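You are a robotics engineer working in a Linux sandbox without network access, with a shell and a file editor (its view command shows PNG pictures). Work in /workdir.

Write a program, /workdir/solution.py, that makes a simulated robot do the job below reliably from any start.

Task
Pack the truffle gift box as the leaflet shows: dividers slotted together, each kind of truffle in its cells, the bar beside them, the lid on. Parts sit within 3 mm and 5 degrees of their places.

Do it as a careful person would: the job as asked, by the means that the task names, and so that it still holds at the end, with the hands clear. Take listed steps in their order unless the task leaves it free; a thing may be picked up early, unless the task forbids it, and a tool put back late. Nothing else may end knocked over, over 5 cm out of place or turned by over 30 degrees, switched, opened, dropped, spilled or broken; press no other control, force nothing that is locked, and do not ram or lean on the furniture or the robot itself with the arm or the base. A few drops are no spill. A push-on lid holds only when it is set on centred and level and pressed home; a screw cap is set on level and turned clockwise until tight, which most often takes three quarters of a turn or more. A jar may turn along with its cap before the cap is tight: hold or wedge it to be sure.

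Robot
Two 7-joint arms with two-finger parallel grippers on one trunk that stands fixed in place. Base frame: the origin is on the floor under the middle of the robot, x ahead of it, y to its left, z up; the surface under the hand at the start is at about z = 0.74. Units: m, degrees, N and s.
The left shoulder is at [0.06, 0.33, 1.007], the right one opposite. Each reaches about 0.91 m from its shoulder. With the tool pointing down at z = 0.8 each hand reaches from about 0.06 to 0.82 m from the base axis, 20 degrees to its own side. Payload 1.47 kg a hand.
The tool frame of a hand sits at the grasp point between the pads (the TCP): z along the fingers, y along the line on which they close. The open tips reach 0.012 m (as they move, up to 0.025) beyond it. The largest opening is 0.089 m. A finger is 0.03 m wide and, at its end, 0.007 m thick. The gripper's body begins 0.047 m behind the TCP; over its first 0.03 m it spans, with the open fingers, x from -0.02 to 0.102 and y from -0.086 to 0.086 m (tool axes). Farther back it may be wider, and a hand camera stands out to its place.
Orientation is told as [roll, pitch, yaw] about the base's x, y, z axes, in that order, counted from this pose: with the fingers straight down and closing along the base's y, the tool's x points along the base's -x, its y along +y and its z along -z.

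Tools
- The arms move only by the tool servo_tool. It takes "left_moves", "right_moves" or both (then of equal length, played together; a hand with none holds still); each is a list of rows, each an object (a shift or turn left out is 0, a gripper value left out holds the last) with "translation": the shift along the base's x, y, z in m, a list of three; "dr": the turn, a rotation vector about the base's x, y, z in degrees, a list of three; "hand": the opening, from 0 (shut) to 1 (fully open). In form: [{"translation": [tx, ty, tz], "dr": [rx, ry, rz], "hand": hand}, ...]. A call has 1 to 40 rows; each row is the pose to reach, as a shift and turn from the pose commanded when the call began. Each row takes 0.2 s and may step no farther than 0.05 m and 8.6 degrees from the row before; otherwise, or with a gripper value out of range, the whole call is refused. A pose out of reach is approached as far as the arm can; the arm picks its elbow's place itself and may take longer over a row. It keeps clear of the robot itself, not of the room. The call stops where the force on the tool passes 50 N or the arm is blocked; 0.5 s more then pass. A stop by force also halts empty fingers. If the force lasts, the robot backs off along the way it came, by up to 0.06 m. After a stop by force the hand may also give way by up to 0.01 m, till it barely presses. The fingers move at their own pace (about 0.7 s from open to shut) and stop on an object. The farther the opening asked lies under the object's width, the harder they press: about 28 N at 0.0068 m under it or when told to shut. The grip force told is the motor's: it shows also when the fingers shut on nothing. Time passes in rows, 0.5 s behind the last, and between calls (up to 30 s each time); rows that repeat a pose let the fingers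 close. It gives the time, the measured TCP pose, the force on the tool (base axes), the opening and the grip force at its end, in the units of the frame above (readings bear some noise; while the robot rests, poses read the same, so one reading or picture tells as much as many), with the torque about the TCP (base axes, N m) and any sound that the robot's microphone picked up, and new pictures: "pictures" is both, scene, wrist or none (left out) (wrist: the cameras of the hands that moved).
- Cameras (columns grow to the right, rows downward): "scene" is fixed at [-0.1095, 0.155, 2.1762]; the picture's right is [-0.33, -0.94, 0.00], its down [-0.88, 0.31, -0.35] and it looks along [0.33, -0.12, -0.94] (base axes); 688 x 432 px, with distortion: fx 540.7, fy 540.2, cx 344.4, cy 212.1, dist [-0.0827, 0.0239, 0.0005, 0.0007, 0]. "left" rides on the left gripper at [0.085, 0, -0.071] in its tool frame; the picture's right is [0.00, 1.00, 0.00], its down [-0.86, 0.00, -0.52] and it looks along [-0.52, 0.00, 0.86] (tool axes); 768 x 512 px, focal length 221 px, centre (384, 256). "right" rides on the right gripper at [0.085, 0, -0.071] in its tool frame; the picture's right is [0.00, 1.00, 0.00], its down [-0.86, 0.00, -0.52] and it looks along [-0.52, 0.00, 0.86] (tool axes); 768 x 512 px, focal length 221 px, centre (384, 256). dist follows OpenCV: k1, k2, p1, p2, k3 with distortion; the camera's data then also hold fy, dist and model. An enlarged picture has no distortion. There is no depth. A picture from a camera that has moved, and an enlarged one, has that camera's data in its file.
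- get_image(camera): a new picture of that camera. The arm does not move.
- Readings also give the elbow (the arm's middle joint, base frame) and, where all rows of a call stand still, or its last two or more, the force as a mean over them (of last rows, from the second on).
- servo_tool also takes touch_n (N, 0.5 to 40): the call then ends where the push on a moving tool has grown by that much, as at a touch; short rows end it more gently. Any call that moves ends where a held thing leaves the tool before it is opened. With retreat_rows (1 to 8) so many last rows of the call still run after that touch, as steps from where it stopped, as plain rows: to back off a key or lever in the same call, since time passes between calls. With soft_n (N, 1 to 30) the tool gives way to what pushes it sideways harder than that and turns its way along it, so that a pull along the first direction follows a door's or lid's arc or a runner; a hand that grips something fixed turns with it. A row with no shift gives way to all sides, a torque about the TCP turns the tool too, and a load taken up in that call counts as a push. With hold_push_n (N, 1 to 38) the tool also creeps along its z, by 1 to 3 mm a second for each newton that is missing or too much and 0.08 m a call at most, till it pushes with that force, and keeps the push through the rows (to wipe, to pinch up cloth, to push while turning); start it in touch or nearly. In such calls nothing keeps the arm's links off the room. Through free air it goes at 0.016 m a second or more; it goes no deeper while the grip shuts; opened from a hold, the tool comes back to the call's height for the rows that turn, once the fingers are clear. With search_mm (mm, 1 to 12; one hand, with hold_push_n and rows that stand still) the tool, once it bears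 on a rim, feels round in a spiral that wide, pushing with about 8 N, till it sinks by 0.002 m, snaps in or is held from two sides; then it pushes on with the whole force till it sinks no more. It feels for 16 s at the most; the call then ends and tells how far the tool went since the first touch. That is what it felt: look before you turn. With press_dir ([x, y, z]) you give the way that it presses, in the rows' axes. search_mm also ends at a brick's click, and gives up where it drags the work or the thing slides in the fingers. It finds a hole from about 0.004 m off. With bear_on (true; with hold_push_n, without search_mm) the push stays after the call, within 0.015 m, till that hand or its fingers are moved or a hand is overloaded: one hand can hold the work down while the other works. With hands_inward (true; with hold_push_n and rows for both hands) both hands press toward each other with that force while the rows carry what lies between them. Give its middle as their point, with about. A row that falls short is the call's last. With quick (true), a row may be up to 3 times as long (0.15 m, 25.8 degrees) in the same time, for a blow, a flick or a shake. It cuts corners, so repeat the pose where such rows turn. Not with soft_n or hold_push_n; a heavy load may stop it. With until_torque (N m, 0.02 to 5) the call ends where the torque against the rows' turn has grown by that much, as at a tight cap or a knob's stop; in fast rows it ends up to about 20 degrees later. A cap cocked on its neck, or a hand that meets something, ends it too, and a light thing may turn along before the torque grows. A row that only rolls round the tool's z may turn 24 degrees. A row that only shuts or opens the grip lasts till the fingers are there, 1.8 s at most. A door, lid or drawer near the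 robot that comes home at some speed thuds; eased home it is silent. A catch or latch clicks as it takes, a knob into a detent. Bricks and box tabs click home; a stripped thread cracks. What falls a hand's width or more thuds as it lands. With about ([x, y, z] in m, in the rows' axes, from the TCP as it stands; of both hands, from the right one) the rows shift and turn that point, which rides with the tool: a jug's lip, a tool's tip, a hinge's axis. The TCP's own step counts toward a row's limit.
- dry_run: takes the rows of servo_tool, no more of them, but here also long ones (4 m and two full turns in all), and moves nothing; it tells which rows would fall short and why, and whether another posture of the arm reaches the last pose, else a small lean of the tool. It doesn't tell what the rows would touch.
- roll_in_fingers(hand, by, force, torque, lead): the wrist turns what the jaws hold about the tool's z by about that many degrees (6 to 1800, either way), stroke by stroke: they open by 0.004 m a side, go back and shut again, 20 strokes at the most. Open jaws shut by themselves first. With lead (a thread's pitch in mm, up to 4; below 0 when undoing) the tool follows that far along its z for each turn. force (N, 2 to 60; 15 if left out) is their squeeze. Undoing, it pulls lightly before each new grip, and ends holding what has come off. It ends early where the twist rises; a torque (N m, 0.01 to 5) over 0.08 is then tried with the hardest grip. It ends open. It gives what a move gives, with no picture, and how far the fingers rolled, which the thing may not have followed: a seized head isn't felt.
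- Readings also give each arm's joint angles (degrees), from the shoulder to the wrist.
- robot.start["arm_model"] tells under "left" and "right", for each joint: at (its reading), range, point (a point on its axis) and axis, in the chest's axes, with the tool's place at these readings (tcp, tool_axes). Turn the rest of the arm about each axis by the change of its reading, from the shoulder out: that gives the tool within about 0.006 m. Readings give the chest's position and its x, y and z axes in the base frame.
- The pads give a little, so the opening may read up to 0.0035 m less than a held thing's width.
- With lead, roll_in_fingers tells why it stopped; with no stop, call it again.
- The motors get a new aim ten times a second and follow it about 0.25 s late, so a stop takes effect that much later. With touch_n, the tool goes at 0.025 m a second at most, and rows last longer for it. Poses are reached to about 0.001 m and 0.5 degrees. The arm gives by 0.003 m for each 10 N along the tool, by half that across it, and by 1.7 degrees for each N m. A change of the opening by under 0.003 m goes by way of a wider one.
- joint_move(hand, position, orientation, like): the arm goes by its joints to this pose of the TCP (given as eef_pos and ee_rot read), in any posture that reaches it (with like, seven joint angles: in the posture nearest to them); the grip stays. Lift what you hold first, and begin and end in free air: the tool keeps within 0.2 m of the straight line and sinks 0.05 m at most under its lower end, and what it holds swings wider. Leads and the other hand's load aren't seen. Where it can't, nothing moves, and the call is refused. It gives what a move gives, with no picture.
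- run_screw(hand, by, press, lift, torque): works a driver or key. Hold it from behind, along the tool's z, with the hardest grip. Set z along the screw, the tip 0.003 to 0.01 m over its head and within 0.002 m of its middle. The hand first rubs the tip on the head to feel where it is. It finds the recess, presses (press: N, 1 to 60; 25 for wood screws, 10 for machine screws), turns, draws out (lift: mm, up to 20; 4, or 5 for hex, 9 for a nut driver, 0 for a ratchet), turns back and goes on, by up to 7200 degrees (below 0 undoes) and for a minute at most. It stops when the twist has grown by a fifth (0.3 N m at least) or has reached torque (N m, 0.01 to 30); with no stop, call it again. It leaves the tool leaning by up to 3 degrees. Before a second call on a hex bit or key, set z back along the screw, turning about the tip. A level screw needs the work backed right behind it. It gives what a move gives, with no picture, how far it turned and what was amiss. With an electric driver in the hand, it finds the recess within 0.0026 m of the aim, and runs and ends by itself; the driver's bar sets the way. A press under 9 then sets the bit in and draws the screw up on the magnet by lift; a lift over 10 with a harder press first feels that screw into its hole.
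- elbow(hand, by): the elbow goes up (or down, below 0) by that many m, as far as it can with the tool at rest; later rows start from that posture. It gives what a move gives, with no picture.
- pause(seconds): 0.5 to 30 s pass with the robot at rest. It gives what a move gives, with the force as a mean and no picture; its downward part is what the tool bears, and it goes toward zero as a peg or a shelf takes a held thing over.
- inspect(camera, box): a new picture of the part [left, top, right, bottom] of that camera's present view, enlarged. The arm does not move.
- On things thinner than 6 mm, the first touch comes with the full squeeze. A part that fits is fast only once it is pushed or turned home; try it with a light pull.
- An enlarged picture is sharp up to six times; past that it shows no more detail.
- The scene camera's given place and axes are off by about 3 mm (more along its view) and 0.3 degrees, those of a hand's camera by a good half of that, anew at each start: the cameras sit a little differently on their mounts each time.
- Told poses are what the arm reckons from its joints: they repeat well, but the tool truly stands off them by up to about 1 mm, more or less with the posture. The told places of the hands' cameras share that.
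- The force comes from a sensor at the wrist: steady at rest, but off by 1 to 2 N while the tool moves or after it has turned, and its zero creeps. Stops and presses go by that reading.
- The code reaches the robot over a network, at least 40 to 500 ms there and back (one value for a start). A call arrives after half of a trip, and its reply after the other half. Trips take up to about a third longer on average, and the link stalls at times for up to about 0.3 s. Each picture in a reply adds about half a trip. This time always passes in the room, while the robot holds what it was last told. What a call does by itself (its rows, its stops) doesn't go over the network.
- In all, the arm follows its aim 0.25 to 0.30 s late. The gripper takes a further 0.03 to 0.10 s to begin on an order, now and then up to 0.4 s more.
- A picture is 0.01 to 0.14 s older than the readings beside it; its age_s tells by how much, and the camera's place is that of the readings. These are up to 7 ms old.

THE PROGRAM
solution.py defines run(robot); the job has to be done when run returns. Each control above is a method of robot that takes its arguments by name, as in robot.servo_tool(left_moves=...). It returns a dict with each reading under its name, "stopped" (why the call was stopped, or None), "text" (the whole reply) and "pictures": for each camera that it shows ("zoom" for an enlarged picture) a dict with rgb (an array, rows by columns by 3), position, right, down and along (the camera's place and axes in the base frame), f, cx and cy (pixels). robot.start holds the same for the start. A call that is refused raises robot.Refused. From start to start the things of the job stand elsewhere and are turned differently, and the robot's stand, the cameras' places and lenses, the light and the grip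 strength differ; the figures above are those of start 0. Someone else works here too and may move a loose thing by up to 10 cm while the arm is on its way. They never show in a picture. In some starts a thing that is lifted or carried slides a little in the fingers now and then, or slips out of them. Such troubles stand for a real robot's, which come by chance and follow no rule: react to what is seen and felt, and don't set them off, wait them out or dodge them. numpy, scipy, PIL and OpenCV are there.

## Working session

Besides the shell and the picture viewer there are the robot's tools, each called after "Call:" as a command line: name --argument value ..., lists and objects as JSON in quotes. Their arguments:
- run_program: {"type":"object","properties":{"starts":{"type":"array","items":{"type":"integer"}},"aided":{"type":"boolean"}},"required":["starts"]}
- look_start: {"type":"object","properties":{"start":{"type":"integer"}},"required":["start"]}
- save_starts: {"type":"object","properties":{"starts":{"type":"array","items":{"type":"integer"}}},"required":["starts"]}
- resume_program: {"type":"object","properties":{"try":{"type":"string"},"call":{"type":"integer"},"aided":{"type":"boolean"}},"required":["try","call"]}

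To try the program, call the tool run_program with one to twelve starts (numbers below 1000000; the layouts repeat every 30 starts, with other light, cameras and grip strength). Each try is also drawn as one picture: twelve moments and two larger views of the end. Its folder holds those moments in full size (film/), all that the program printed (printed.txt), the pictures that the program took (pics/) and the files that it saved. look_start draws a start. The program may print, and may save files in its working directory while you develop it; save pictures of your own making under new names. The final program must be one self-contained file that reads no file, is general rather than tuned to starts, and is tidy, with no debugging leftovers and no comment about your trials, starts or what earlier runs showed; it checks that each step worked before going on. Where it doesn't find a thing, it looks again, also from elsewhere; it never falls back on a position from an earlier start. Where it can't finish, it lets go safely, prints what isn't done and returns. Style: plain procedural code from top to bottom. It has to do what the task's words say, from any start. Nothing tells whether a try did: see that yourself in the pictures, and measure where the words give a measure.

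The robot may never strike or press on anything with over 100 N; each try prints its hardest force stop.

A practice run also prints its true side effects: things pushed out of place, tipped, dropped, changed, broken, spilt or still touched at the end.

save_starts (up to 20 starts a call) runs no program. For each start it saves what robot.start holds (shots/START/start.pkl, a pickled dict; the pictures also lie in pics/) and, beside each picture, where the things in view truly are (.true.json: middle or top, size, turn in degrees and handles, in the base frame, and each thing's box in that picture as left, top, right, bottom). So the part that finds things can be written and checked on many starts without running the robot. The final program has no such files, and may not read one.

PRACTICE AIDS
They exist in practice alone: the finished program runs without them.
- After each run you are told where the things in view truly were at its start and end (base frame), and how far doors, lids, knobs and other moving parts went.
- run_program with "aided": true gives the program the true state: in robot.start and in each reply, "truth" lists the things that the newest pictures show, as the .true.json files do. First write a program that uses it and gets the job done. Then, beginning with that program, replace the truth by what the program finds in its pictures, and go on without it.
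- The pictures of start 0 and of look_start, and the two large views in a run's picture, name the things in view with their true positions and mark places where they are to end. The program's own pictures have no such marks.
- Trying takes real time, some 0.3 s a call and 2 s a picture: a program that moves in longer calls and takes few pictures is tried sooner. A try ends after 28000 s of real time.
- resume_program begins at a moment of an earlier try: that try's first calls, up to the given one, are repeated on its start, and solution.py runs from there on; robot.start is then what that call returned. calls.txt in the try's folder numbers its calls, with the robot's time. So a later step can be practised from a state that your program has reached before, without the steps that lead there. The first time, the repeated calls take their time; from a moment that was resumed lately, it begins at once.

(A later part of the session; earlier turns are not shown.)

```bash
cd /workdir && ls -la . parts drv tools && cat build.sh && wc -l parts/*.py
```

```text
.:
total 124
drwxr-xr-x 12 agent agent  4096 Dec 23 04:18 .
drwxr-xr-x 22 root  root   4096 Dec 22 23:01 ..
drwxr-xr-x  2 agent agent  4096 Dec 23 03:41 __pycache__
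-rwxr-xr-x  1 agent agent   193 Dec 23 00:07 build.sh
drwxr-xr-x  2 agent agent  4096 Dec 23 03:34 drv
drwxr-xr-x  2 agent agent  4096 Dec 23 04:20 parts
drwxr-xr-x  2 agent agent  4096 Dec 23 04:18 parts_v21
drwxr-xr-x  2 agent agent  4096 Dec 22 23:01 pics
drwxr-xr-x 61 agent agent  4096 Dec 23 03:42 runs
drwxr-xr-x 32 agent agent  4096 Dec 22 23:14 shots
-rw-r--r--  1 agent agent 71831 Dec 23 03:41 solution.py
drwxr-xr-x  3 agent agent  4096 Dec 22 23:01 start0
drwxr-xr-x  2 agent agent  4096 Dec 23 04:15 tools
drwxr-xr-x  2 agent agent  4096 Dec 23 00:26 view

drv:
total 48
drwxr-xr-x  2 agent agent 4096 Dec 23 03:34 .
drwxr-xr-x 12 agent agent 4096 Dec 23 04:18 ..
-rw-r--r--  1 agent agent 5227 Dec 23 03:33 dev.py
-rw-r--r--  1 agent agent 1416 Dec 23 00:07 e1.py
-rw-r--r--  1 agent agent 1303 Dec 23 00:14 e2.py
-rw-r--r--  1 agent agent  703 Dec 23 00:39 e3.py
-rw-r--r--  1 agent agent  321 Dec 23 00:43 e4.py
-rw-r--r--  1 agent agent 1407 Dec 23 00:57 e5.py
-rw-r--r--  1 agent agent  453 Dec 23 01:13 e6.py
-rw-r--r--  1 agent agent  318 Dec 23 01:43 e7.py
-rw-r--r--  1 agent agent  717 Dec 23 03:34 e8.py

parts:
total 116
drwxr-xr-x  2 agent agent  4096 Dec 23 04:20 .
drwxr-xr-x 12 agent agent  4096 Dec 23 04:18 ..
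-rw-r--r--  1 agent agent  1946 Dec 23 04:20 10_base.py
-rw-r--r--  1 agent agent  5323 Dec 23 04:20 15_parts.py
-rw-r--r--  1 agent agent  5655 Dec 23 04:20 20_motion.py
-rw-r--r--  1 agent agent  4349 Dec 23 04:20 25_routes.py
-rw-r--r--  1 agent agent  7381 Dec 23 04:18 30_vision.py
-rw-r--r--  1 agent agent  6085 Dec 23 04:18 32_edges.py
-rw-r--r--  1 agent agent  5780 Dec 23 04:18 34_truffles.py
-rw-r--r--  1 agent agent  3753 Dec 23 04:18 36_fallen.py
-rw-r--r--  1 agent agent  4761 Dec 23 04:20 40_looking.py
-rw-r--r--  1 agent agent  6495 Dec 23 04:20 45_handling.py
-rw-r--r--  1 agent agent  7822 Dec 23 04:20 47_mending.py
-rw-r--r--  1 agent agent  3504 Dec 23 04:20 50_job.py
-rw-r--r--  1 agent agent  2952 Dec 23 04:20 52_dividers.py
-rw-r--r--  1 agent agent 11226 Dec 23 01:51 54_truffles.py
-rw-r--r--  1 agent agent  2975 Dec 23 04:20 56_bar_lid.py
-rw-r--r--  1 agent agent  1206 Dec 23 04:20 60_run.py

tools:
total 124
drwxr-xr-x  2 agent agent 4096 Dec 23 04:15 .
drwxr-xr-x 12 agent agent 4096 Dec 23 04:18 ..
-rw-r--r--  1 agent agent 3114 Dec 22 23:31 ba_box.py
-rw-r--r--  1 agent agent 3627 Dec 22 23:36 ba_gen.py
-rw-r--r--  1 agent agent 2168 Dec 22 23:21 base.py
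-rw-r--r--  1 agent agent 2700 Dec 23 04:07 dev.py
-rw-r--r--  1 agent agent 5200 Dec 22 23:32 fit0.py
-rw-r--r--  1 agent agent  391 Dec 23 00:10 grip_geo.py
-rw-r--r--  1 agent agent 2106 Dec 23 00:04 leaf30.py
-rw-r--r--  1 agent agent  699 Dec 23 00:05 lying.py
-rw-r--r--  1 agent agent  795 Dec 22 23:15 montage.py
-rw-r--r--  1 agent agent 1601 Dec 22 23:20 pic.py
-rw-r--r--  1 agent agent 1101 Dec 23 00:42 see.py
-rw-r--r--  1 agent agent  513 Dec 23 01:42 shares.py
-rw-r--r--  1 agent agent  701 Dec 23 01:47 t_cell.py
-rw-r--r--  1 agent agent  737 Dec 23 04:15 t_coco.py
-rw-r--r--  1 agent agent 1882 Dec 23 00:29 t_fit.py
-rw-r--r--  1 agent agent 1276 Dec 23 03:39 t_gap.py
-rw-r--r--  1 agent agent  689 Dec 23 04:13 t_hue.py
-rw-r--r--  1 agent agent 1317 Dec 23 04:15 t_incell.py
-rw-r--r--  1 agent agent  832 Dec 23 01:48 t_prior.py
-rw-r--r--  1 agent agent 1051 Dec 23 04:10 t_reach.py
-rw-r--r--  1 agent agent 1663 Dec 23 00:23 t_search.py
-rw-r--r--  1 agent agent  804 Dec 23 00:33 t_truf.py
-rw-r--r--  1 agent agent  685 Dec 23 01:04 t_truf2.py
-rw-r--r--  1 agent agent  616 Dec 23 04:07 t_wall.py
-rw-r--r--  1 agent agent  835 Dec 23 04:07 t_wall2.py
-rw-r--r--  1 agent agent 1638 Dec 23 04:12 t_wood.py
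-rw-r--r--  1 agent agent 1869 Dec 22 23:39 tints.py
-rw-r--r--  1 agent agent 3237 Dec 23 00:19 tints2.py
#!/bin/bash
# usage: build.sh [driver ...]
cd /workdir; cat parts/*.py > solution.py
for d in "$@"; do cat drv/$d.py >> solution.py; done
python3 -m py_compile solution.py && wc -l solution.py
   79 parts/10_base.py
  126 parts/15_parts.py
  140 parts/20_motion.py
   90 parts/25_routes.py
  146 parts/30_vision.py
  103 parts/32_edges.py
  100 parts/34_truffles.py
   59 parts/36_fallen.py
  106 parts/40_looking.py
  150 parts/45_handling.py
  147 parts/47_mending.py
   77 parts/50_job.py
   59 parts/52_dividers.py
  229 parts/54_truffles.py
   82 parts/56_bar_lid.py
   34 parts/60_run.py
 1727 total
```

```bash
cd /workdir && cat parts/00*.py parts/1*.py parts/20_motion.py parts/25_routes.py
```

```text
import itertools
from types import SimpleNamespace

import cv2
import numpy as np
from scipy.spatial.transform import Rotation

inv = np.linalg.inv
norm = np.linalg.norm
state = SimpleNamespace()


class Stuck(Exception):
    """The job cannot go on."""


class Dropped(Exception):
    """A held thing has left the fingers, somewhere on the way from where it was taken."""


# ---------------------------------------------------------------- poses

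DOWN = np.diag([-1.0, 1.0, -1.0])
UP = np.array([0.0, 0.0, 1.0])


def pose(axes=np.eye(3), place=(0, 0, 0)):
    result = np.eye(4)
    result[:3, :3] = axes
    result[:3, 3] = place
    return result


def shift(x=0.0, y=0.0, z=0.0):
    return pose(place=(x, y, z))


def turn(axis, degrees):
    return pose(Rotation.from_euler(axis, degrees, degrees=True).as_matrix())


def twist(step):
    return pose(Rotation.from_rotvec(step[3:]).as_matrix(), step[:3])


def apply(frame, points):
    return np.asarray(points) @ frame[:3, :3].T + frame[:3, 3]


def unit(vector):
    return vector / (norm(vector, axis=-1, keepdims=True) + 1e-12)


def wrap(degrees, period=360):
    return (degrees + period / 2) % period - period / 2


def heading(vector):
    return np.degrees(np.arctan2(vector[1], vector[0]))


def tilt_of(axis):
    return np.degrees(np.arccos(np.clip(axis[..., 2], -1, 1)))


def lean_to(axis):
    """The shortest turn that takes the vertical to this axis, as a rotation vector."""
    return unit(np.cross(UP, axis)) * np.radians(tilt_of(axis))[..., None]


def difference(a, b):
    """Distance in metres and angle in degrees between two poses."""
    angle = Rotation.from_matrix(a[:3, :3].T @ b[:3, :3]).magnitude()
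    return norm(a[:3, 3] - b[:3, 3]), np.degrees(angle)


def tool_at(place, yaw, pitch=0.0):
    """A tool pose with the fingers down; a positive pitch raises the camera's side."""
    return shift(*place) @ turn('z', yaw) @ turn('y', pitch) @ pose(DOWN)


# ---------------------------------------------------------------- the parts

TABLE = 0.74
NEUTRAL, PURPLE, GOLD, ORANGE, CUP, COCOA, COCONUT, PISTACHIO, RASPBERRY, WOOD, HIDDEN = range(11)
KINDS = {COCOA: 'cocoa', COCONUT: 'coconut', PISTACHIO: 'pistachio', RASPBERRY: 'raspberry'}

# Each colour as log(red/green), log(blue/green) and log brightness against white, then their spreads.
COLOURS = np.array([[0.00, 0.00, -0.30, 0.030, 0.030, 0.70],
                    [0.37, 0.28, -0.90, 0.090, 0.070, 0.50],
                    [0.19, -0.40, -0.70, 0.070, 0.090, 0.50],
                    [0.55, -0.66, -0.55, 0.090, 0.170, 0.50],
                    [0.19, -0.07, -1.50, 0.065, 0.050, 0.35],
                    [0.33, -0.16, -1.10, 0.040, 0.045, 0.35],
                    [0.03, -0.05, -0.05, 0.020, 0.022, 0.30],
                    [-0.14, -0.60, -0.70, 0.060, 0.130, 0.45],
                    [0.68, 0.22, -0.65, 0.090, 0.070, 0.45],
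                    [0.23, -0.34, -0.75, 0.030, 0.060, 0.40]], np.float32)
GOLD_HUE = 28

# The box's frame lies on the table under its middle, with x toward the orange strip.
FLOOR = 0.005
WALL_TOP = 0.027
DIVIDER_HEIGHT = 0.020
SHORT_PLACES = [-0.0665, -0.0175, 0.0315, 0.0805]
LONG_PLACES = [0.0245, -0.0245]
LONG_MIDDLE = -0.0125
BAR_PLACE = 0.1025
COLUMNS = [-0.091, -0.042, 0.007, 0.056]
ROWS = [0.049, 0.0, -0.049]
PATTERN = [[COCOA, COCONUT, PISTACHIO, RASPBERRY],
           [RASPBERRY, COCOA, COCONUT, PISTACHIO],
           [PISTACHIO, RASPBERRY, COCOA, COCONUT]]

# A truffle's frame lies in the middle of its ball, with z from the cup to the top.
BALL = 0.016
CUP_RIM = (0.0167, -0.0035)
CUP_FOOT = (0.013, -0.017)


def block(x, y, z, colour):
    """A cuboid; x and y are ranges in millimetres, or half widths about zero."""
    ranges = [r if isinstance(r, tuple) else (-r, r) for r in (x, y, z)]
    return [end / 1000 for r in ranges for end in sorted(r)] + [colour]


def ring(inner, outer, z, colour, corners=True):
    """Four cuboids round a rectangle."""
    span = outer if corners else inner
    return ([block(span[0], (s * inner[1], s * outer[1]), z, colour) for s in (-1, 1)]
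            + [block((s * inner[0], s * outer[0]), span[1], z, colour) for s in (-1, 1)])


BOX = ([block(122.75, 80.9, (0.5, 5), PURPLE), block((93, 112), 60, (4, 5.2), ORANGE)]
       + ring((114, 72), (117, 75), (5, 25.4), GOLD, corners=False)
       + ring((114, 72), (115.2, 73.2), (25.4, 27), GOLD, corners=False)
       + [block((1000 * x - 7, 1000 * x + 7), (66 * s, 72 * s), (5, 24), HIDDEN)
          for x in SHORT_PLACES for s in (-1, 1)])
LID = (ring((118.2, 76.25), (121.2, 79.25), (0, 37), PURPLE)
       + ring((105.9, 65.9), (121.2, 79.25), (37, 38.5), PURPLE)
       + [block(6, 79.6, (38.3, 38.8), GOLD), block(18, 18, (38.5, 57), HIDDEN)]
       + [block(7, (79 * s, 80 * s), (0, 38), HIDDEN) for s in (-1, 1)])
SHORT = [block(71, 1.5, (0, 20), GOLD)]
LONG = [block(100.5, 1.5, (0, 20), GOLD)]
BAR = [block(60, 9.5, (0, 27), ORANGE)]
RACK_PITCH = 0.033
RACK = [block(60, 95, (0, 5), WOOD)] + [block((45 * s, 55 * s), (y - 6, y + 6), (5, 15), WOOD)
                                        for s in (-1, 1) for y in 1000 * RACK_PITCH * np.arange(-2.5, 3)]
LEAFLET = [block((0, 150), 212, (0, 303), HIDDEN)]
LEAFLET_LEAN = 30
WALL = [block((0, 200), 1500, (0, 1000), HIDDEN)]
WALL_BEHIND_LEAFLET = 0.203
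TRUFFLE = [block(16.5, 16.5, (-17, 15), HIDDEN)]


def thing(name, frame, blocks, **more):
    return SimpleNamespace(name=name, frame=frame, blocks=list(blocks), **more)


def named(name):
    return [item for item in state.things if item.name == name]


def forget(item):
    state.things = [other for other in state.things if other is not item]


def corners_of(blocks):
    return np.array([corner for b in blocks for corner in itertools.product(b[0:2], b[2:4], b[4:6])])


def moved_blocks(frame, blocks):
    """The cuboids of a part that sits squarely at this frame in another."""
    result = []
    for b in blocks:
        corners = apply(frame, corners_of([b]))
        middle, half = corners.mean(0), np.round(abs(frame[:3, :3])) @ np.subtract(b[1:6:2], b[0:6:2]) / 2
        result.append(list(np.column_stack([middle - half, middle + half]).ravel()) + [b[6]])
    return result


def rack_slot(index):
    return shift(0, (index - 2.5) * RACK_PITCH, FLOOR)


def racked(indices):
    return [b for i in indices for b in moved_blocks(rack_slot(i), SHORT if i < 4 else LONG)]


def tip_depth(opening):
    """How far the finger tips reach beyond the tool's point."""
    return 0.0249 - 2.5 * (opening - 0.017) ** 2


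def gripper_blocks(opening):
    tip, half = 1000 * tip_depth(opening), 500 * opening
    blocks = [block((-24, 30), 52, (-100, -47), HIDDEN), block(45, 50, (-280, -100), HIDDEN),
              block((-56, -30), 18, (-121, -79), HIDDEN), block((71, 108), 17, (-98, -62), HIDDEN),
              block((30, 80), 8, (-125, -85), HIDDEN)]
    for s in (-1, 1):
        blocks += [block(16, (s * half, s * (half + 6.6)), (tip - 9, tip), HIDDEN),
                   block(16, (s * half, s * (half + 13.5)), (tip - 42, tip - 9), HIDDEN),
                   block(14, (s * half, s * (half + 28)), (-47, tip - 42), HIDDEN),
                   block(8, (s * half, s * (53 + 0.76 * half)), (-62, tip - 58), HIDDEN)]
    return blocks


# ---------------------------------------------------------------- moving the arms

HANDS = ('left', 'right')
OTHER = {'left': 'right', 'right': 'left'}
SHOULDER = {'left': np.array([0.06, 0.33, 1.007]), 'right': np.array([0.06, -0.33, 1.007])}
FULL_OPENING = 0.0888
FINGER_ROOM = 0.011


def reading(hand, name):
    return np.array(state.reply[f'{hand}_{name}'])


def width(hand):
    return float(reading(hand, 'width'))


def tool(hand):
    axes = Rotation.from_euler('xyz', reading(hand, 'ee_rot'), degrees=True).as_matrix()
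    return pose(axes @ DOWN, reading(hand, 'eef_pos'))


def gripper(hand):
    return thing('hand', tool(hand), gripper_blocks(width(hand)))


def bearing(hand, place):
    return heading(place - SHOULDER[hand])


def yaw_and_lean(frame):
    lean = lean_to(-frame[:3, 2])
    upright = Rotation.from_rotvec(-lean).as_matrix() @ frame[:3, :3] @ DOWN
    return heading(upright[:, 0]), lean


def wrist_angle(hand, frame):
    """The tool's yaw counted from one stop of the last joint; the other stop is near 360."""
    return (yaw_and_lean(frame)[0] - bearing(hand, frame[:3, 3])) % 360


def within_reach(hand, frame):
    along = frame[:3, 2]
    arm = frame[:3, 3] - 0.247 * along - SHOULDER[hand]
    stretch = np.hypot(arm @ along, norm(np.cross(arm, along)) - 0.076)
    return 0.12 < stretch < 0.64 and frame[0, 3] > 0.22 and 25 < wrist_angle(hand, frame) < 335


def hand_for(place, preferred):
    """The preferred hand if it reaches this place pointing down, else the nearer one."""
    distances = {hand: norm((place - SHOULDER[hand])[:2]) for hand in HANDS}
    return preferred if distances[preferred] < 0.69 else min(distances, key=distances.get)


def effort(hand, start, goal):
    """How much turning, in degrees, the way between two tool poses takes."""
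    leaning = np.degrees(norm(yaw_and_lean(goal)[1] - yaw_and_lean(start)[1]))
    return abs(wrist_angle(hand, goal) - wrist_angle(hand, start)) + leaning


def path(hand, start, goal, step):
    """Poses along the straight line, turning the way that keeps the last joint off its stops."""
    lean0, lean1 = yaw_and_lean(start)[1], yaw_and_lean(goal)[1]
    wrist0, wrist1 = wrist_angle(hand, start), wrist_angle(hand, goal)
    swing = wrap(bearing(hand, goal[:3, 3]) - bearing(hand, start[:3, 3]))
    turning = np.hypot(wrist1 - wrist0 + swing, np.degrees(norm(lean1 - lean0)))
    count = int(max(norm(goal[:3, 3] - start[:3, 3]) / step, turning / 7.5)) + 1
    poses = []
    for part in np.arange(1, count + 1) / count:
        axes = Rotation.from_rotvec(lean0 + part * (lean1 - lean0)).as_matrix()
        yaw = yaw_and_lean(start)[0] + part * (wrist1 - wrist0 + swing)
        poses.append(pose(axes, start[:3, 3] + part * (goal[:3, 3] - start[:3, 3])) @ tool_at((0, 0, 0), yaw))
    return poses


def rows_for(hand, poses):
    start, rows, last = state.aim[hand], [], np.zeros(3)
    for p in poses:
        turned = Rotation.from_matrix(p[:3, :3] @ start[:3, :3].T).as_rotvec(degrees=True)
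        last = min(turned, turned - 360 * unit(turned), key=lambda option: norm(option - last))
        rows.append({'translation': (p[:3, 3] - start[:3, 3]).tolist(), 'dr': last.tolist()})
    return rows


def servo(hand, poses, opening=None, **options):
    """Plays the poses and keeps track of the commanded one; True if the last was reached."""
    rows, start, aim = rows_for(hand, poses), state.aim[hand][:3, 3], poses[-1].copy()
    if opening is not None:
        for row in rows:
            row['hand'] = float(np.clip(opening / FULL_OPENING, 0, 1))
    state.reply = state.robot.servo_tool(**{hand + '_moves': rows}, **options)
    now = tool(hand)
    if state.reply['stopped']:
        line = unit(aim[:3, 3] - start)
        aim[:3, 3] = start + line * (line @ (now[:3, 3] - start))
    elif norm(aim[:3, 3] - start) > 0.1:
        aim[:3, 3] += 0.25 * (now[:3, 3] - aim[:3, 3])
    distance, angle = difference(now, aim)
    on_course = distance < 0.004 and angle < 2.5
    state.aim[hand] = aim if on_course else now
    for holder, held in state.held.items():
        if held:
            held.frame = tool(holder) @ held.grip
            if reading(holder, 'grip_force') < 1.5 or width(holder) < 0.001:
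                state.held[holder] = None
                held.frame[:3, 3] = (held.frame[:3, 3] + held.taken_at) / 2
                raise Dropped(held)
    return on_course and not state.reply['stopped']


def play(hand, poses, opening=None, **options):
    poses = poses + poses[-1:]
    return all(servo(hand, poses[first:first + 36], opening, **options) for first in range(0, len(poses), 36))


def move(hand, goal, step=0.015, **options):
    return play(hand, path(hand, state.aim[hand], goal, step), **options)


def set_fingers(hand, opening):
    servo(hand, [state.aim[hand]] * 2, opening)
    return width(hand)


def can_follow(hand, poses):
    rows = rows_for(hand, poses)[::-1][::1 + len(poses) // 30][::-1]
    return 'every row is in reach' in state.robot.dry_run(**{hand + '_moves': rows})['text']


def take_posture(hand, goal):
    """Goes to a pose in free air with the elbow up, in the plane of the arm."""
    joint = wrist_angle(hand, goal) - 180
    swing = bearing(hand, goal[:3, 3])
    like = [-swing, -15, 0, 110, 0, 80, joint] if hand == 'left' else [swing, -15, 0, 110, 0, 80, -joint]
    angles = Rotation.from_matrix(goal[:3, :3] @ DOWN).as_euler('xyz', degrees=True)
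    state.reply = state.robot.joint_move(hand=hand, position=goal[:3, 3].tolist(),
                                         orientation=angles.tolist(), like=[float(j) for j in like])
    state.aim[hand] = tool(hand)


# ---------------------------------------------------------------- keeping clear of things

def surface_points(blocks):
    points = []
    for b in blocks:
        sizes = np.subtract(b[1:6:2], b[0:6:2])
        counts = (sizes / max(0.006, 0.4 * sizes.min())).astype(int) + 2
        grid = np.indices(counts).reshape(3, -1).T / (counts - 1)
        points.append(b[0:6:2] + sizes * grid[(grid % 1 == 0).any(1)])
    return np.vstack(points)


def outline_of(hand, opening=None):
    """Points on the gripper, in the tool's frame."""
    return surface_points(gripper_blocks(width(hand) if opening is None else opening))


def laden_outline(hand, opening):
    """Points on the gripper, at the wider of its present opening and this one, and on what it holds."""
    points, held = outline_of(hand, max(width(hand), opening or 0)), state.held[hand]
    return np.vstack([points, apply(held.grip, surface_points(held.blocks))]) if held else points


def obstacles(hand, but=()):
    things = [item for item in state.things if all(item is not other for other in (state.held[hand], *but))]
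    return things + [gripper(OTHER[hand])]


def clearance(frame, outline, things, floor=TABLE):
    """The least gap, up to 0.05 m, between an outline at this pose and the things or the floor."""
    points = apply(frame, outline)
    gap = min(0.05, points[:, 2].min() - floor)
    for item in things:
        local, extent = apply(inv(item.frame), points), np.array(item.blocks)
        low, high = extent[:, 0:6:2], extent[:, 1:6:2]
        local = local[((local > low.min(0) - max(gap, 0)) & (local < high.max(0) + max(gap, 0))).all(1)]
        if len(local) and item.name == 'truffle':
            gap = min(gap, norm(local, axis=1).min() - CUP_RIM[0])
        elif len(local):
            beyond = np.maximum(low - local[:, None], local[:, None] - high)
            extra = 0.03 if item.name == 'hand' else 0
            gap = min(gap, (norm(np.maximum(beyond, 0), axis=2) + np.minimum(beyond.max(2), 0)).min() - extra)
    return gap


def routes(hand, start, goal):
    """Ways between two tool poses: straight, then higher and farther back toward the robot."""
    yield path(hand, start, goal, 0.035)
    for back, lift in itertools.product((0, 0.06, 0.13, 0.2, 0.3), (0, 0.03, 0.07, 0.15, 0.25)):
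        corners = [start.copy(), goal.copy()]
        for corner in corners:
            corner[0, 3] = min(corner[0, 3], max(0.28, start[0, 3] - back, goal[0, 3] - back))
            corner[2, 3] = max(start[2, 3], goal[2, 3]) + lift
        if all(within_reach(hand, corner) for corner in corners):
            stops = [start] + corners + [goal]
            yield [p for a, b in zip(stops, stops[1:]) for p in path(hand, a, b, 0.035)]


def room_at(frame, outline, things):
    """The gap to the things, and the height over anything that may have been moved since it was seen."""
    return np.array([clearance(frame, outline, things), apply(frame, outline)[:, 2].min() - TABLE - 0.045])


def follow_route(hand, goal, opening=None, then=()):
    """Goes to a pose by a clear way; False if there is none. The poses in `then` must be in reach from there."""
    start, things = state.aim[hand], obstacles(hand)
    outline, opening = laden_outline(hand, opening), None if state.held[hand] else opening
    ends = [(end[:3, 3], room_at(end, outline, things)) for end in (start, goal)]
    refusals = 0
    for margin, poses in itertools.product((0.02, 0.004), routes(hand, start, goal)):
        near_ends = [[room - 0.0015 + 0.25 * max(0, norm(p[:3, 3] - end) - 0.012) for end, room in ends] for p in poses]
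        needed = np.minimum(margin, np.min(near_ends, 1))
        if all((room_at(p, outline, things) > need).all() for p, need in zip(poses, needed)):
            if can_follow(hand, poses + list(then)):
                return play(hand, poses, opening)
            refusals += 1
            if refusals == 3:
                break
    return False


def travel(hand, goal, opening=None, then=()):
    """Follows a route, after untwisting the upper arm at the parking place if it has wound up."""
    if state.watching == hand:
        state.watching = None
    if abs(reading(hand, 'joint angles')[2]) > 75 and follow_route(hand, PARKING[hand]):
        take_posture(hand, PARKING[hand])
    return follow_route(hand, goal, opening, then)cat: 'parts/00*.py': No such file or directory
```

```bash
cd /workdir && cat parts/30_vision.py parts/32_edges.py parts/34_truffles.py parts/36_fallen.py
```

```text
# ---------------------------------------------------------------- pictures

def make_view(hand, picture, hands):
    told = pose(np.column_stack([picture['right'], picture['down'], picture['along']]), picture['position'])
    return SimpleNamespace(hand=hand, rgb=np.asarray(picture['rgb'], np.float32), f=picture['f'], hands=hands,
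                           centre=np.array([picture['cx'], picture['cy']]) - 0.5,
                           camera=told @ state.mount[hand], shares=None)


def project(view, points):
    seen = apply(inv(view.camera), points)
    return seen[..., :2] / np.maximum(seen[..., 2:], 1e-3) * view.f + view.centre


def rays(view, pixels):
    flat = (pixels - view.centre) / view.f
    return np.concatenate([flat, np.ones_like(flat[..., :1])], -1) @ view.camera[:3, :3].T


def sample(image, pixels):
    """The image's values at these pixels, zero outside it."""
    flat = np.clip(pixels, -9, 9999).astype(np.float32).reshape(-1, 2)
    padded = np.resize(flat, (len(flat) // 1000 + 1, 1000, 2))
    values = cv2.remap(image, padded, None, cv2.INTER_LINEAR).reshape(-1, *image.shape[2:])
    return values[:len(flat)].reshape(*pixels.shape[:-1], *image.shape[2:])


def cast(things, origin, directions):
    """For each ray, the depth and the colour of the first cuboid that it meets."""
    depth = np.full(len(directions), np.inf)
    colour = np.full(len(directions), NEUTRAL)
    for item in things:
        start = apply(inv(item.frame), origin)
        along = (directions @ item.frame[:3, :3]).T
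        rate = 1 / np.where(abs(along) < 1e-9, 1e-9, along)
        for b in item.blocks:
            low, high = (b[0:6:2] - start)[:, None] * rate, (b[1:6:2] - start)[:, None] * rate
            near, far = np.minimum(low, high).max(0), np.maximum(low, high).min(0)
            first = (near > 0.01) & (near < far) & (near < depth)
            depth[first], colour[first] = near[first], b[6]
    return depth, colour


def covered(view, things, colours=range(PURPLE, HIDDEN + 1)):
    """A mask, a little too large, of the pixels in which these things should show one of these colours."""
    height, width = view.rgb.shape[:2]
    pixels = np.dstack(np.meshgrid(np.arange(2, width, 4), np.arange(2, height, 4))).astype(float)
    _, colour = cast(things, view.camera[:3, 3], rays(view, pixels.reshape(-1, 2)))
    mask = np.isin(colour, colours).reshape(pixels.shape[:2]).astype(np.float32)
    return cv2.resize(cv2.dilate(mask, np.ones((3, 3))), (width, height))


def open_pixels(view, covers=()):
    return 1 - covered(view, view.hands + list(covers))


def tints(rgb):
    level = np.log(np.maximum(rgb, 0) + 8)
    return np.stack([level[..., 0] - level[..., 1], level[..., 2] - level[..., 1], level.mean(-1)], -1)


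def white_of(views):
    """The tint of the bright, unclipped pixels: table, leaflet and wall."""
    rgb = np.vstack([view.rgb[::4, ::4].reshape(-1, 3) for view in views])
    every = tints(rgb)
    unclipped = every[rgb.max(1) < 250]
    bright = unclipped[unclipped[:, 2] > np.percentile(unclipped[:, 2], 60)]
    return np.float32([*np.median(bright[:, :2], 0), np.percentile(every[:, 2], 80)])


def shares(view):
    """For each colour, a picture of how likely each pixel is to show it; wood counts as gold."""
    if view.shares is None:
        found = tints(cv2.GaussianBlur(view.rgb, (0, 0), 0.8)) - state.white[view.hand]
        likely = np.array([np.exp(-0.5 * (((found - c[:3]) / c[3:]) ** 2).sum(-1)) for c in COLOURS[:WOOD]])
        view.shares = likely / (likely.sum(0) + 0.003)
    return view.shares


# ---------------------------------------------------------------- rough search on a plan of the table

PLAN_STEP = 0.003
PLAN = np.dstack(np.meshgrid(np.arange(0.15, 1.0, PLAN_STEP), np.arange(-0.65, 0.85, PLAN_STEP), indexing='ij'))


def marks(weight, height, blocks):
    """Areas of a thing that show one colour (or do not, with a weight below zero) at a height in mm."""
    return SimpleNamespace(weight=weight, height=height / 1000, blocks=blocks, colour=blocks[0][6])


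def leaflet_marks(weight, up, across, half_width, colour):
    lean = np.radians(LEAFLET_LEAN)
    behind = up * np.sin(lean)
    return marks(weight, up * np.cos(lean),
                 [block((behind - 7, behind + 7), (y - half_width, y + half_width), 0, colour) for y in across])


LEAFLET_MARKS = ([leaflet_marks(-1, up, (-153, -51, 51, 153), 28, NEUTRAL) for up in (129, 216)]
                 + [leaflet_marks(1, up, (-205, -102, 0, 102, 205), 5, NEUTRAL) for up in (129, 216)]
                 + [leaflet_marks(1, 46, (-175, -79), 3, PURPLE), leaflet_marks(0.5, 216, (153,), 25, PURPLE),
                    leaflet_marks(1, 46, (-192, -50, 90), 8, NEUTRAL)])
BOX_MARKS = [marks(-1, 10, [block(110, 68, 0, NEUTRAL)]), marks(1, 10, [block((94, 111), 58, 0, ORANGE)]),
             marks(1, 22, ring((113, 71), (117, 75), 0, GOLD)),
             marks(1, 10, ring((128, 86), (140, 98), 0, NEUTRAL))]
LID_MARKS = [marks(2, 36, ring((107, 67), (120, 78), 0, PURPLE)), marks(-1, 30, [block(90, 50, 0, PURPLE)]),
             marks(1, 39, [block(5, 75, 0, GOLD)]), marks(-1, 20, ring((132, 90), (145, 103), 0, PURPLE))]
BAR_MARKS = [marks(1, 22, [block(58, 8, 0, ORANGE)]), marks(-1, 15, ring((65, 16), (80, 30), 0, ORANGE))]


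def rack_marks(indices):
    ends = [[b[0], b[1], b[2] - 0.002, b[3] + 0.002, 0, 0, GOLD] for b in racked(indices)]
    outside = [[s * 0.064, s * b[1], *b[2:]] for b in ends for s in (-1, 1)]
    return [marks(1, 10, [block(58, 92, 0, GOLD)]), marks(1, 15, outside or [block(58, 92, 0, GOLD)]),
            marks(-1, 10, [block(60, (100 * s, 115 * s), 0, GOLD) for s in (-1, 1)]
                  + [block((80 * s, 100 * s), (-90, 20), 0, GOLD) for s in (-1, 1)])]


def plan_of(views, masks, images, height):
    """The mean of the views' images over the plan's grid at one height; zero where none sees it."""
    points = np.dstack([PLAN, np.full(PLAN.shape[:2], TABLE + height)])
    total, count = 0, 1e-3
    for view, mask, image in zip(views, masks, images):
        both = sample(np.dstack([image * mask, mask]), project(view, points))
        total, count = total + both[..., 0], count + both[..., 1]
    return total / count


def search(views, pattern, yaws, covers=()):
    """The level pose on the table where the marks agree best with the views, and a score up to 1."""
    masks = [open_pixels(view, covers) for view in views]
    plans = [plan_of(views, masks, [2 * shares(view)[m.colour] - 1 for view in views], m.height) for m in pattern]
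    reach = int(max(np.hypot(*np.abs(b[:4]).reshape(2, 2).max(1)) for m in pattern for b in m.blocks) / PLAN_STEP) + 1
    offsets = np.dstack(np.mgrid[-reach:reach + 1, -reach:reach + 1]) * PLAN_STEP
    best = (-np.inf, None)
    for yaw in yaws:
        x, y = np.moveaxis(offsets @ turn('z', yaw)[:2, :2], -1, 0)
        total = 0
        for m, plan in zip(pattern, plans):
            kernel = sum((x >= min(b[:2])) & (x <= max(b[:2])) & (y >= b[2]) & (y <= b[3]) for b in m.blocks)
            total = total + m.weight * cv2.filter2D(plan, -1, kernel / kernel.sum(), borderType=cv2.BORDER_CONSTANT)
        score = total.max() / sum(abs(m.weight) for m in pattern)
        if score > best[0]:
            best = (score, shift(*PLAN[np.unravel_index(total.argmax(), total.shape)], TABLE) @ turn('z', yaw))
    return best


# ---------------------------------------------------------------- exact poses from edges

# How far a pose may be off: three shifts in mm and three turns in degrees.
SPREAD = np.array([0.001] * 3 + [np.radians(1)] * 3)
ON_TABLE = SPREAD * [10, 10, 1, 0.25, 0.25, 5]
WOBBLE = SPREAD * [0.4, 0.4, 0.4, 0.05, 0.05, 0.05]
ROUGH_MOUNT = SPREAD * [2.5, 2.5, 2.5, 0.3, 0.3, 0.3]


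def edge_points(blocks):
    """Points along the edges of the cuboids, and the way each edge runs."""
    points, ways = [], []
    for b, axis in itertools.product(blocks, range(3)):
        ranges = [b[0:2], b[2:4], b[4:6]]
        low, high = ranges[axis]
        if b[6] != HIDDEN and high - low > 0.0025:
            count = max(3, int((high - low) / 0.003))
            ranges[axis] = low + (high - low) * (np.arange(count) + 1) / (count + 1)
            points += itertools.product(*ranges)
            ways += [np.eye(3)[axis]] * 4 * count
    return np.array(points), np.array(ways)


def visible_edges(view, item, others, reach):
    """The edge points that should show between two colours, with a step across and along each in pixels."""
    points, ways = edge_points(item.blocks)
    pixels = project(view, apply(item.frame, points))
    along = unit(project(view, apply(item.frame, points + 1e-4 * ways)) - pixels)
    depth = apply(inv(view.camera) @ item.frame, points)[:, 2]
    inside = (depth > 0.03) & (pixels > 8).all(1) & (pixels < np.subtract(view.rgb.shape[1::-1], 8)).all(1)
    points, pixels, along, depth = points[inside], pixels[inside], along[inside], depth[inside]
    across = along @ [[0, 1], [-1, 0]] * np.maximum(1, reach / 8 * view.f / depth)[:, None]
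    probes = pixels[:, None] + np.array([-2.7, -0.1, 0.1, 2.7])[:, None] * across[:, None]
    hit, colour = cast([item] + others + view.hands, view.camera[:3, 3], rays(view, probes.reshape(-1, 2)))
    hit, colour = hit.reshape(-1, 4), colour.reshape(-1, 4)
    contrast = COLOURS[colour[:, 2] % HIDDEN, :2] - COLOURS[colour[:, 1] % HIDDEN, :2]
    shows = ((abs(hit[:, 1:3].min(1) - depth) < 0.002) & (colour != HIDDEN).all(1) & (norm(contrast, axis=1) > 0.15)
             & (colour[:, 0] == colour[:, 1]) & (colour[:, 2] == colour[:, 3]))
    return points[shows], pixels[shows], across[shows], along[shows], depth[shows], contrast[shows]


def find_edges(view, item, others, reach):
    """Edge points of the thing, the planes through the camera in which they are seen, and how many were due."""
    points, pixels, across, along, depth, contrast = visible_edges(view, item, others, reach)
    if not len(points):
        return points, points, 0
    steps = np.arange(-22, 23) / 2
    line = pixels[:, None] + steps[:, None] * across[:, None]
    profile = np.mean([sample(view.rgb, line + k * along[:, None]) for k in range(-2, 3)], 0)
    window = [profile[:, 6 + k:len(steps) - 6 + k] for k in range(-6, 7)]
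    before, after = np.mean(window[:3], 0), np.mean(window[-3:], 0)
    mismatch = norm((tints(after) - tints(before))[..., :2] - contrast[:, None], axis=2) / norm(contrast, axis=1)[:, None]
    change = unit(after - before)
    strength = ((window[8] - window[4]) * change).sum(2) * np.clip(1.5 * (0.85 - mismatch), 0, 1)
    metres = steps[6:-6] * (norm(across, axis=1) * depth / view.f)[:, None]
    best = np.arange(len(points)), (strength * np.exp(-0.5 * (metres / reach) ** 2)).argmax(1)
    rise = np.array([((w - before) * change).sum(2)[best] for w in window[2:11]])
    fine = 2 - 0.5 * (rise[1:] + rise[:-1]).sum(0) / 2 / (norm(after - before, axis=2)[best] + 1e-6)
    good = (strength[best] > 3) & (abs(fine) < 1)
    seen = pixels + (steps[6:-6][best[1]] + fine)[:, None] * across
    planes = unit(np.cross(rays(view, seen), rays(view, seen + along))) @ view.camera[:3, :3]
    return points[good], planes[good], len(points)


def fit(views, item, spread=ON_TABLE, reach=0.008, mount_spread=0 * SPREAD):
    """Moves the thing, and a little the cameras, until its edges lie on those in the pictures.

    The first camera stays as told, so the pose is exact for the arm as it stood then.
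    Returns the share of the edges that agree.
    """
    if spread is ON_TABLE:
        item.frame = shift(*item.frame[:2, 3], TABLE) @ turn('z', heading(item.frame[:3, 0]))
    others = [other for other in state.things if other is not item]
    spreads = np.concatenate([spread, mount_spread, 0 * WOBBLE] + [WOBBLE] * (len(views) - 1)) + 1e-8
    if mount_spread.any():
        spreads[12:18] = WOBBLE
    total = np.zeros(len(spreads))
    while True:
        edges = [find_edges(view, item, others, reach) for view in views]
        for _ in range(5):
            normal, pull, agreeing = np.diag(spreads ** -2.0), total / spreads ** 2, 0
            for i, (view, (points, planes, _)) in enumerate(zip(views, edges)):
                relative = inv(view.camera) @ item.frame
                seen, facing = apply(relative, points), planes @ relative[:3, :3]
                error = (seen * planes).sum(1)
                slope = np.zeros((len(points), len(spreads)))
                slope[:, :6] = np.hstack([facing, np.cross(points, facing)])
                slope[:, 6:12] = slope[:, 12 + 6 * i:18 + 6 * i] = -np.hstack([planes, np.cross(seen, planes)])
                noise = np.hypot(0.0002, 0.7 * seen[:, 2] / view.f)
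                weight = 1 / (1 + (error / np.maximum(reach / 3, 0.6 * noise)) ** 2) / noise ** 2 / (1 + len(points) / 60)
                normal, pull = normal + slope.T @ (weight[:, None] * slope), pull + slope.T @ (weight * error)
                agreeing += (abs(error) < 0.0003 + noise).sum()
            step = -np.linalg.solve(normal, pull)
            total += step
            item.frame = item.frame @ twist(step[:6])
            for i, view in enumerate(views):
                view.camera = view.camera @ twist(step[6:12] + step[12 + 6 * i:18 + 6 * i])
        reach /= 2
        if reach < 0.0004:
            state.mount[views[0].hand] = state.mount[views[0].hand] @ twist(total[6:12])
            return agreeing / max(20, sum(due for _, _, due in edges))


# ---------------------------------------------------------------- truffles in pictures

def truffle_skin():
    """Points on a truffle, their normals scaled by the area they stand for, and whether they are paper."""
    count = 320
    angle = np.arange(count) * np.pi * (3 - 5 ** 0.5)
    level = (np.arange(count) + 0.5) / count
    outward = np.column_stack([np.cos(angle), np.sin(angle), 0 * angle])
    height = CUP_RIM[1] + level * (BALL - CUP_RIM[1])
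    ball = outward * np.sqrt(BALL ** 2 - height ** 2)[:, None] + height[:, None] * UP
    radius, height = (np.array(CUP_FOOT) + level[:, None] * np.subtract(CUP_RIM, CUP_FOOT)).T
    side = outward * radius[:, None] + height[:, None] * UP
    foot = outward * CUP_FOOT[0] * np.sqrt(level)[:, None] + CUP_FOOT[1] * UP
    rim = outward * (BALL + level * (CUP_RIM[0] - BALL))[:, None] + CUP_RIM[1] * UP
    points = np.vstack([ball, side[::2], foot[::5], rim[::8]])
    normals = np.vstack([ball / BALL * 6.1, unit(outward - 0.27 * UP)[::2] * 8.2,
                         [-8.3 * UP] * len(foot[::5]), [3.0 * UP] * len(rim[::8])])
    return points, normals, np.arange(len(points)) >= count


SKIN, SKIN_NORMALS, PAPER = truffle_skin()


def truffle_spots(views, covers):
    """Places on the white table or in the box that look like a truffle, as (score, place, kind)."""
    masks = [open_pixels(view, covers) for view in views]
    plans = {c: plan_of(views, masks, [shares(view)[c] for view in views], 0.022) for c in (CUP, *KINDS)}
    white = plan_of(views, masks, [tints(view.rgb)[..., 2] > state.white[view.hand][2] - 0.35 for view in views], 0)
    in_box = (abs((PLAN - state.box.frame[:2, 3]) @ state.box.frame[:2, :2]) < [0.12, 0.078]).all(2)
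    plans[CUP][in_box] *= 0.6
    white[in_box] = 1
    radius = np.hypot(*np.mgrid[-16:17, -16:17]) * PLAN_STEP

    def mean_over(plan, inner, outer):
        kernel = (radius >= inner) & (radius < outer)
        return cv2.filter2D(plan, -1, kernel / kernel.sum(), borderType=cv2.BORDER_CONSTANT)

    standout = {c: mean_over(plan, 0, 0.015) - mean_over(plan, 0.022, 0.03) for c, plan in plans.items()}
    score = sum(standout.values()) * np.minimum(1, mean_over(white, 0.025, 0.048) / 0.55) ** 2
    spots = []
    while score.max() > 0.25 and len(spots) < 30:
        cell = np.unravel_index(score.argmax(), score.shape)
        spots.append((score[cell], np.append(PLAN[cell], TABLE + 0.02), max(KINDS, key=lambda k: standout[k][cell])))
        score[norm(PLAN - PLAN[cell], axis=2) < 0.03] = 0
    return spots


def skin_in_view(view, frames, distance):
    """For each pose, where the skin's points lie in the picture and what share of the outline each covers."""
    turns = frames[:, :3, :3].transpose(0, 2, 1)
    points = SKIN @ turns + frames[:, None, :3, 3]
    area = (unit(view.camera[:3, 3] - points) * (SKIN_NORMALS @ turns)).sum(2)
    nearness = distance / norm(frames[:, :3, 3] - view.camera[:3, 3], axis=1)
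    return project(view, points), np.maximum(0, area) * nearness[:, None] ** 2 / 900


def fit_truffle(views, guess, spread, covers=()):
    """A score up to 1, and the pose and kind of truffle that best explain the colours near the guess.

    The spread tells how far it may be off: across and in height in metres, and in tilt in radians.
    """
    votes, distances = [], [norm(guess - view.camera[:3, 3]) for view in views]
    for view, distance in zip(views, distances):
        white_in_box = shares(view)[NEUTRAL] * covered(view, [state.box])
        ball, paper = shares(view)[COCOA:].sum(0) + white_in_box, shares(view)[CUP]
        vote = np.dstack([2 * ball + paper - 1, 2 * paper + ball - 1]) * open_pixels(view, covers)[..., None]
        votes.append(cv2.GaussianBlur(np.float32(vote), (0, 0), max(1, 0.0005 * view.f / distance)))
    chance = np.random.default_rng(0)
    expected, spread = np.append(guess, UP), np.repeat(spread, [2, 1, 3])
    mean, scatter = expected, np.diag(spread ** 2)
    for count in [900] + [150] * 15:
        trials = chance.multivariate_normal(mean, scatter, count)
        trials[:, 3:] = unit(trials[:, 3:])
        frames = np.tile(np.eye(4), (count, 1, 1))
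        frames[:, :3, :3], frames[:, :3, 3] = Rotation.from_rotvec(lean_to(trials[:, 3:])).as_matrix(), trials[:, :3]
        scores = -0.002 * (((trials - expected) / spread) ** 2).sum(1)
        for view, vote, distance in zip(views, votes, distances):
            pixels, area = skin_in_view(view, frames, distance)
            found = sample(vote, pixels)
            scores = scores + (area * np.where(PAPER, found[..., 1], found[..., 0])).sum(1) / len(views)
        elite = trials[np.argsort(-scores)[:25]]
        mean, scatter = elite.mean(0), 0.2 * scatter + np.cov(elite.T)
    frame = twist(np.append(mean[:3], lean_to(unit(mean[3:]))))
    seen = [(view, *skin_in_view(view, frame[None], 1)) for view in views]
    weights = {kind: sum((sample(shares(view)[kind], pixels) * area * ~PAPER).sum() for view, pixels, area in seen)
               for kind in KINDS}
    return scores.max(), frame, max(weights, key=weights.get)


def ball_middle(view, guess):
    """The place near the guess, and at its height, round which a ball's outline shows the most contrast."""
    angles = np.radians(np.arange(0, 360, 5))
    facing = Rotation.from_rotvec(lean_to(unit(view.camera[:3, 3] - guess)))
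    outward = facing.apply(np.column_stack([np.cos(angles), np.sin(angles), 0 * angles]))
    places = guess + 0.000125 * np.mgrid[-20:21, -20:21, 0:1].reshape(3, -1).T
    image = tints(cv2.GaussianBlur(view.rgb, (0, 0), 1.2))
    inner, outer = (sample(image, project(view, places[:, None] + (BALL + step) * outward)) for step in (-0.0005, 0.0005))
    return places[np.sqrt(norm(inner - outer, axis=2)).sum(1).argmax()]


# ---------------------------------------------------------------- fallen things in pictures

def colour_votes(view, item):
    """1 where the thing's colour shows unaccounted for, 0 where other things account for it, -1 where it is absent."""
    others = [other for other in state.things if other is not item and other.name not in ('leaflet', 'wall')]
    seen = shares(view)[item.colour]
    if item.colour == GOLD:
        tint = tints(cv2.GaussianBlur(view.rgb, (0, 0), 1.2)) - state.white[view.hand]
        woody = np.degrees(np.arctan2(tint[..., 0], -tint[..., 1])) > GOLD_HUE
        seen = seen * (1 - woody * open_pixels(view, [state.box]))
    votes = (seen * (2 - covered(view, others, [item.colour, HIDDEN])) - 1) * open_pixels(view, named('leaflet'))
    return cv2.GaussianBlur(np.float32(votes), (0, 0), 1.2)


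def fit_colour(views, item):
    """Finds a thing that may lie any way by its colour; returns the shares of it that the views show, added up."""
    chance, corners = np.random.default_rng(0), corners_of(item.blocks)
    middle, size = (corners.min(0) + corners.max(0)) / 2, np.ptp(corners, axis=0)
    inner = [np.add(b, [0.0007, -0.0007] * 3 + [0]) for b in item.blocks if b[6] == item.colour]
    points = chance.permutation(surface_points(inner))[:150] - middle
    votes = [colour_votes(view, item) for view in views]
    layers = [np.dstack([PLAN, np.full(PLAN.shape[:2], TABLE + height)]) for height in np.arange(0.002, 0.05, 0.006)]
    seeds = np.vstack([layer[sum(sample(vote, project(view, layer)) for view, vote in zip(views, votes)) > 0.7]
                       for layer in layers])
    if not len(seeds):
        return 0
    rolls = 15 if item.name == 'lid' else 180
    turns = Rotation.from_euler('xyz', chance.uniform(-1, 1, (6000, 3)) * [rolls, 15, 180], degrees=True).as_matrix()
    places = chance.choice(seeds, 6000) - np.einsum('nij,nj->ni', turns, chance.choice(points, 6000))
    for spread in np.geomspace(1, 0.02, 30):
        spots = points @ turns.transpose(0, 2, 1) + places[:, None]
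        seen = np.array([sample(vote, project(view, spots)).mean(1) for view, vote in zip(views, votes)])
        sights = np.array([unit(places - view.camera[:3, 3]) for view in views])
        areas = abs(np.einsum('vni,nij->vnj', sights, turns)) @ unit(1 / size)
        sunk = np.maximum(0, TABLE - spots[..., 2].min(1))
        best = np.argsort(200 * sunk - (seen * areas).sum(0))[:150]
        score, item.frame = seen[:, best[0]].sum(), pose(turns[best[0]], places[best[0]]) @ shift(*-middle)
        parents = np.tile(best, 6)
        steps = chance.normal(0, spread, (len(parents), 6)) * [0.02, 0.006, 0.006, np.radians(rolls) / 6, 0.1, 0.1]
        steps[:len(best)] = 0
        places = places[parents] + np.einsum('nij,nj->ni', turns[parents], steps[:, :3])
        turns = turns[parents] @ Rotation.from_rotvec(steps[:, 3:]).as_matrix()
    return score


def turn_right_way(views, item):
    """Of the four ways in which a cuboid fills its outline, takes that in which its notches or letters show best."""
    half = shift(z=item.blocks[0][5] / 2)
    frames = [item.frame @ half @ flip @ inv(half) for flip in (np.eye(4), *(turn(axis, 180) for axis in 'xyz'))]
    along = np.arange(-14, 15)[:, None, None] * [0.0005, 0, 0]
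    contrasts = np.zeros((4, 13))
    for view, (i, frame) in itertools.product(views, enumerate(frames)):
        profile = sample(tints(cv2.GaussianBlur(view.rgb, (0, 0), 1.2)), project(view, apply(frame, item.signs + along)))
        steps = [norm(profile[8:21] - beside, axis=2) for beside in (profile[:13], profile[16:])]
        contrasts[i] += np.sqrt(np.minimum(*steps)).mean(1)
    item.frame = frames[contrasts.max(1).argmax()]
    return contrasts.max(1)
```

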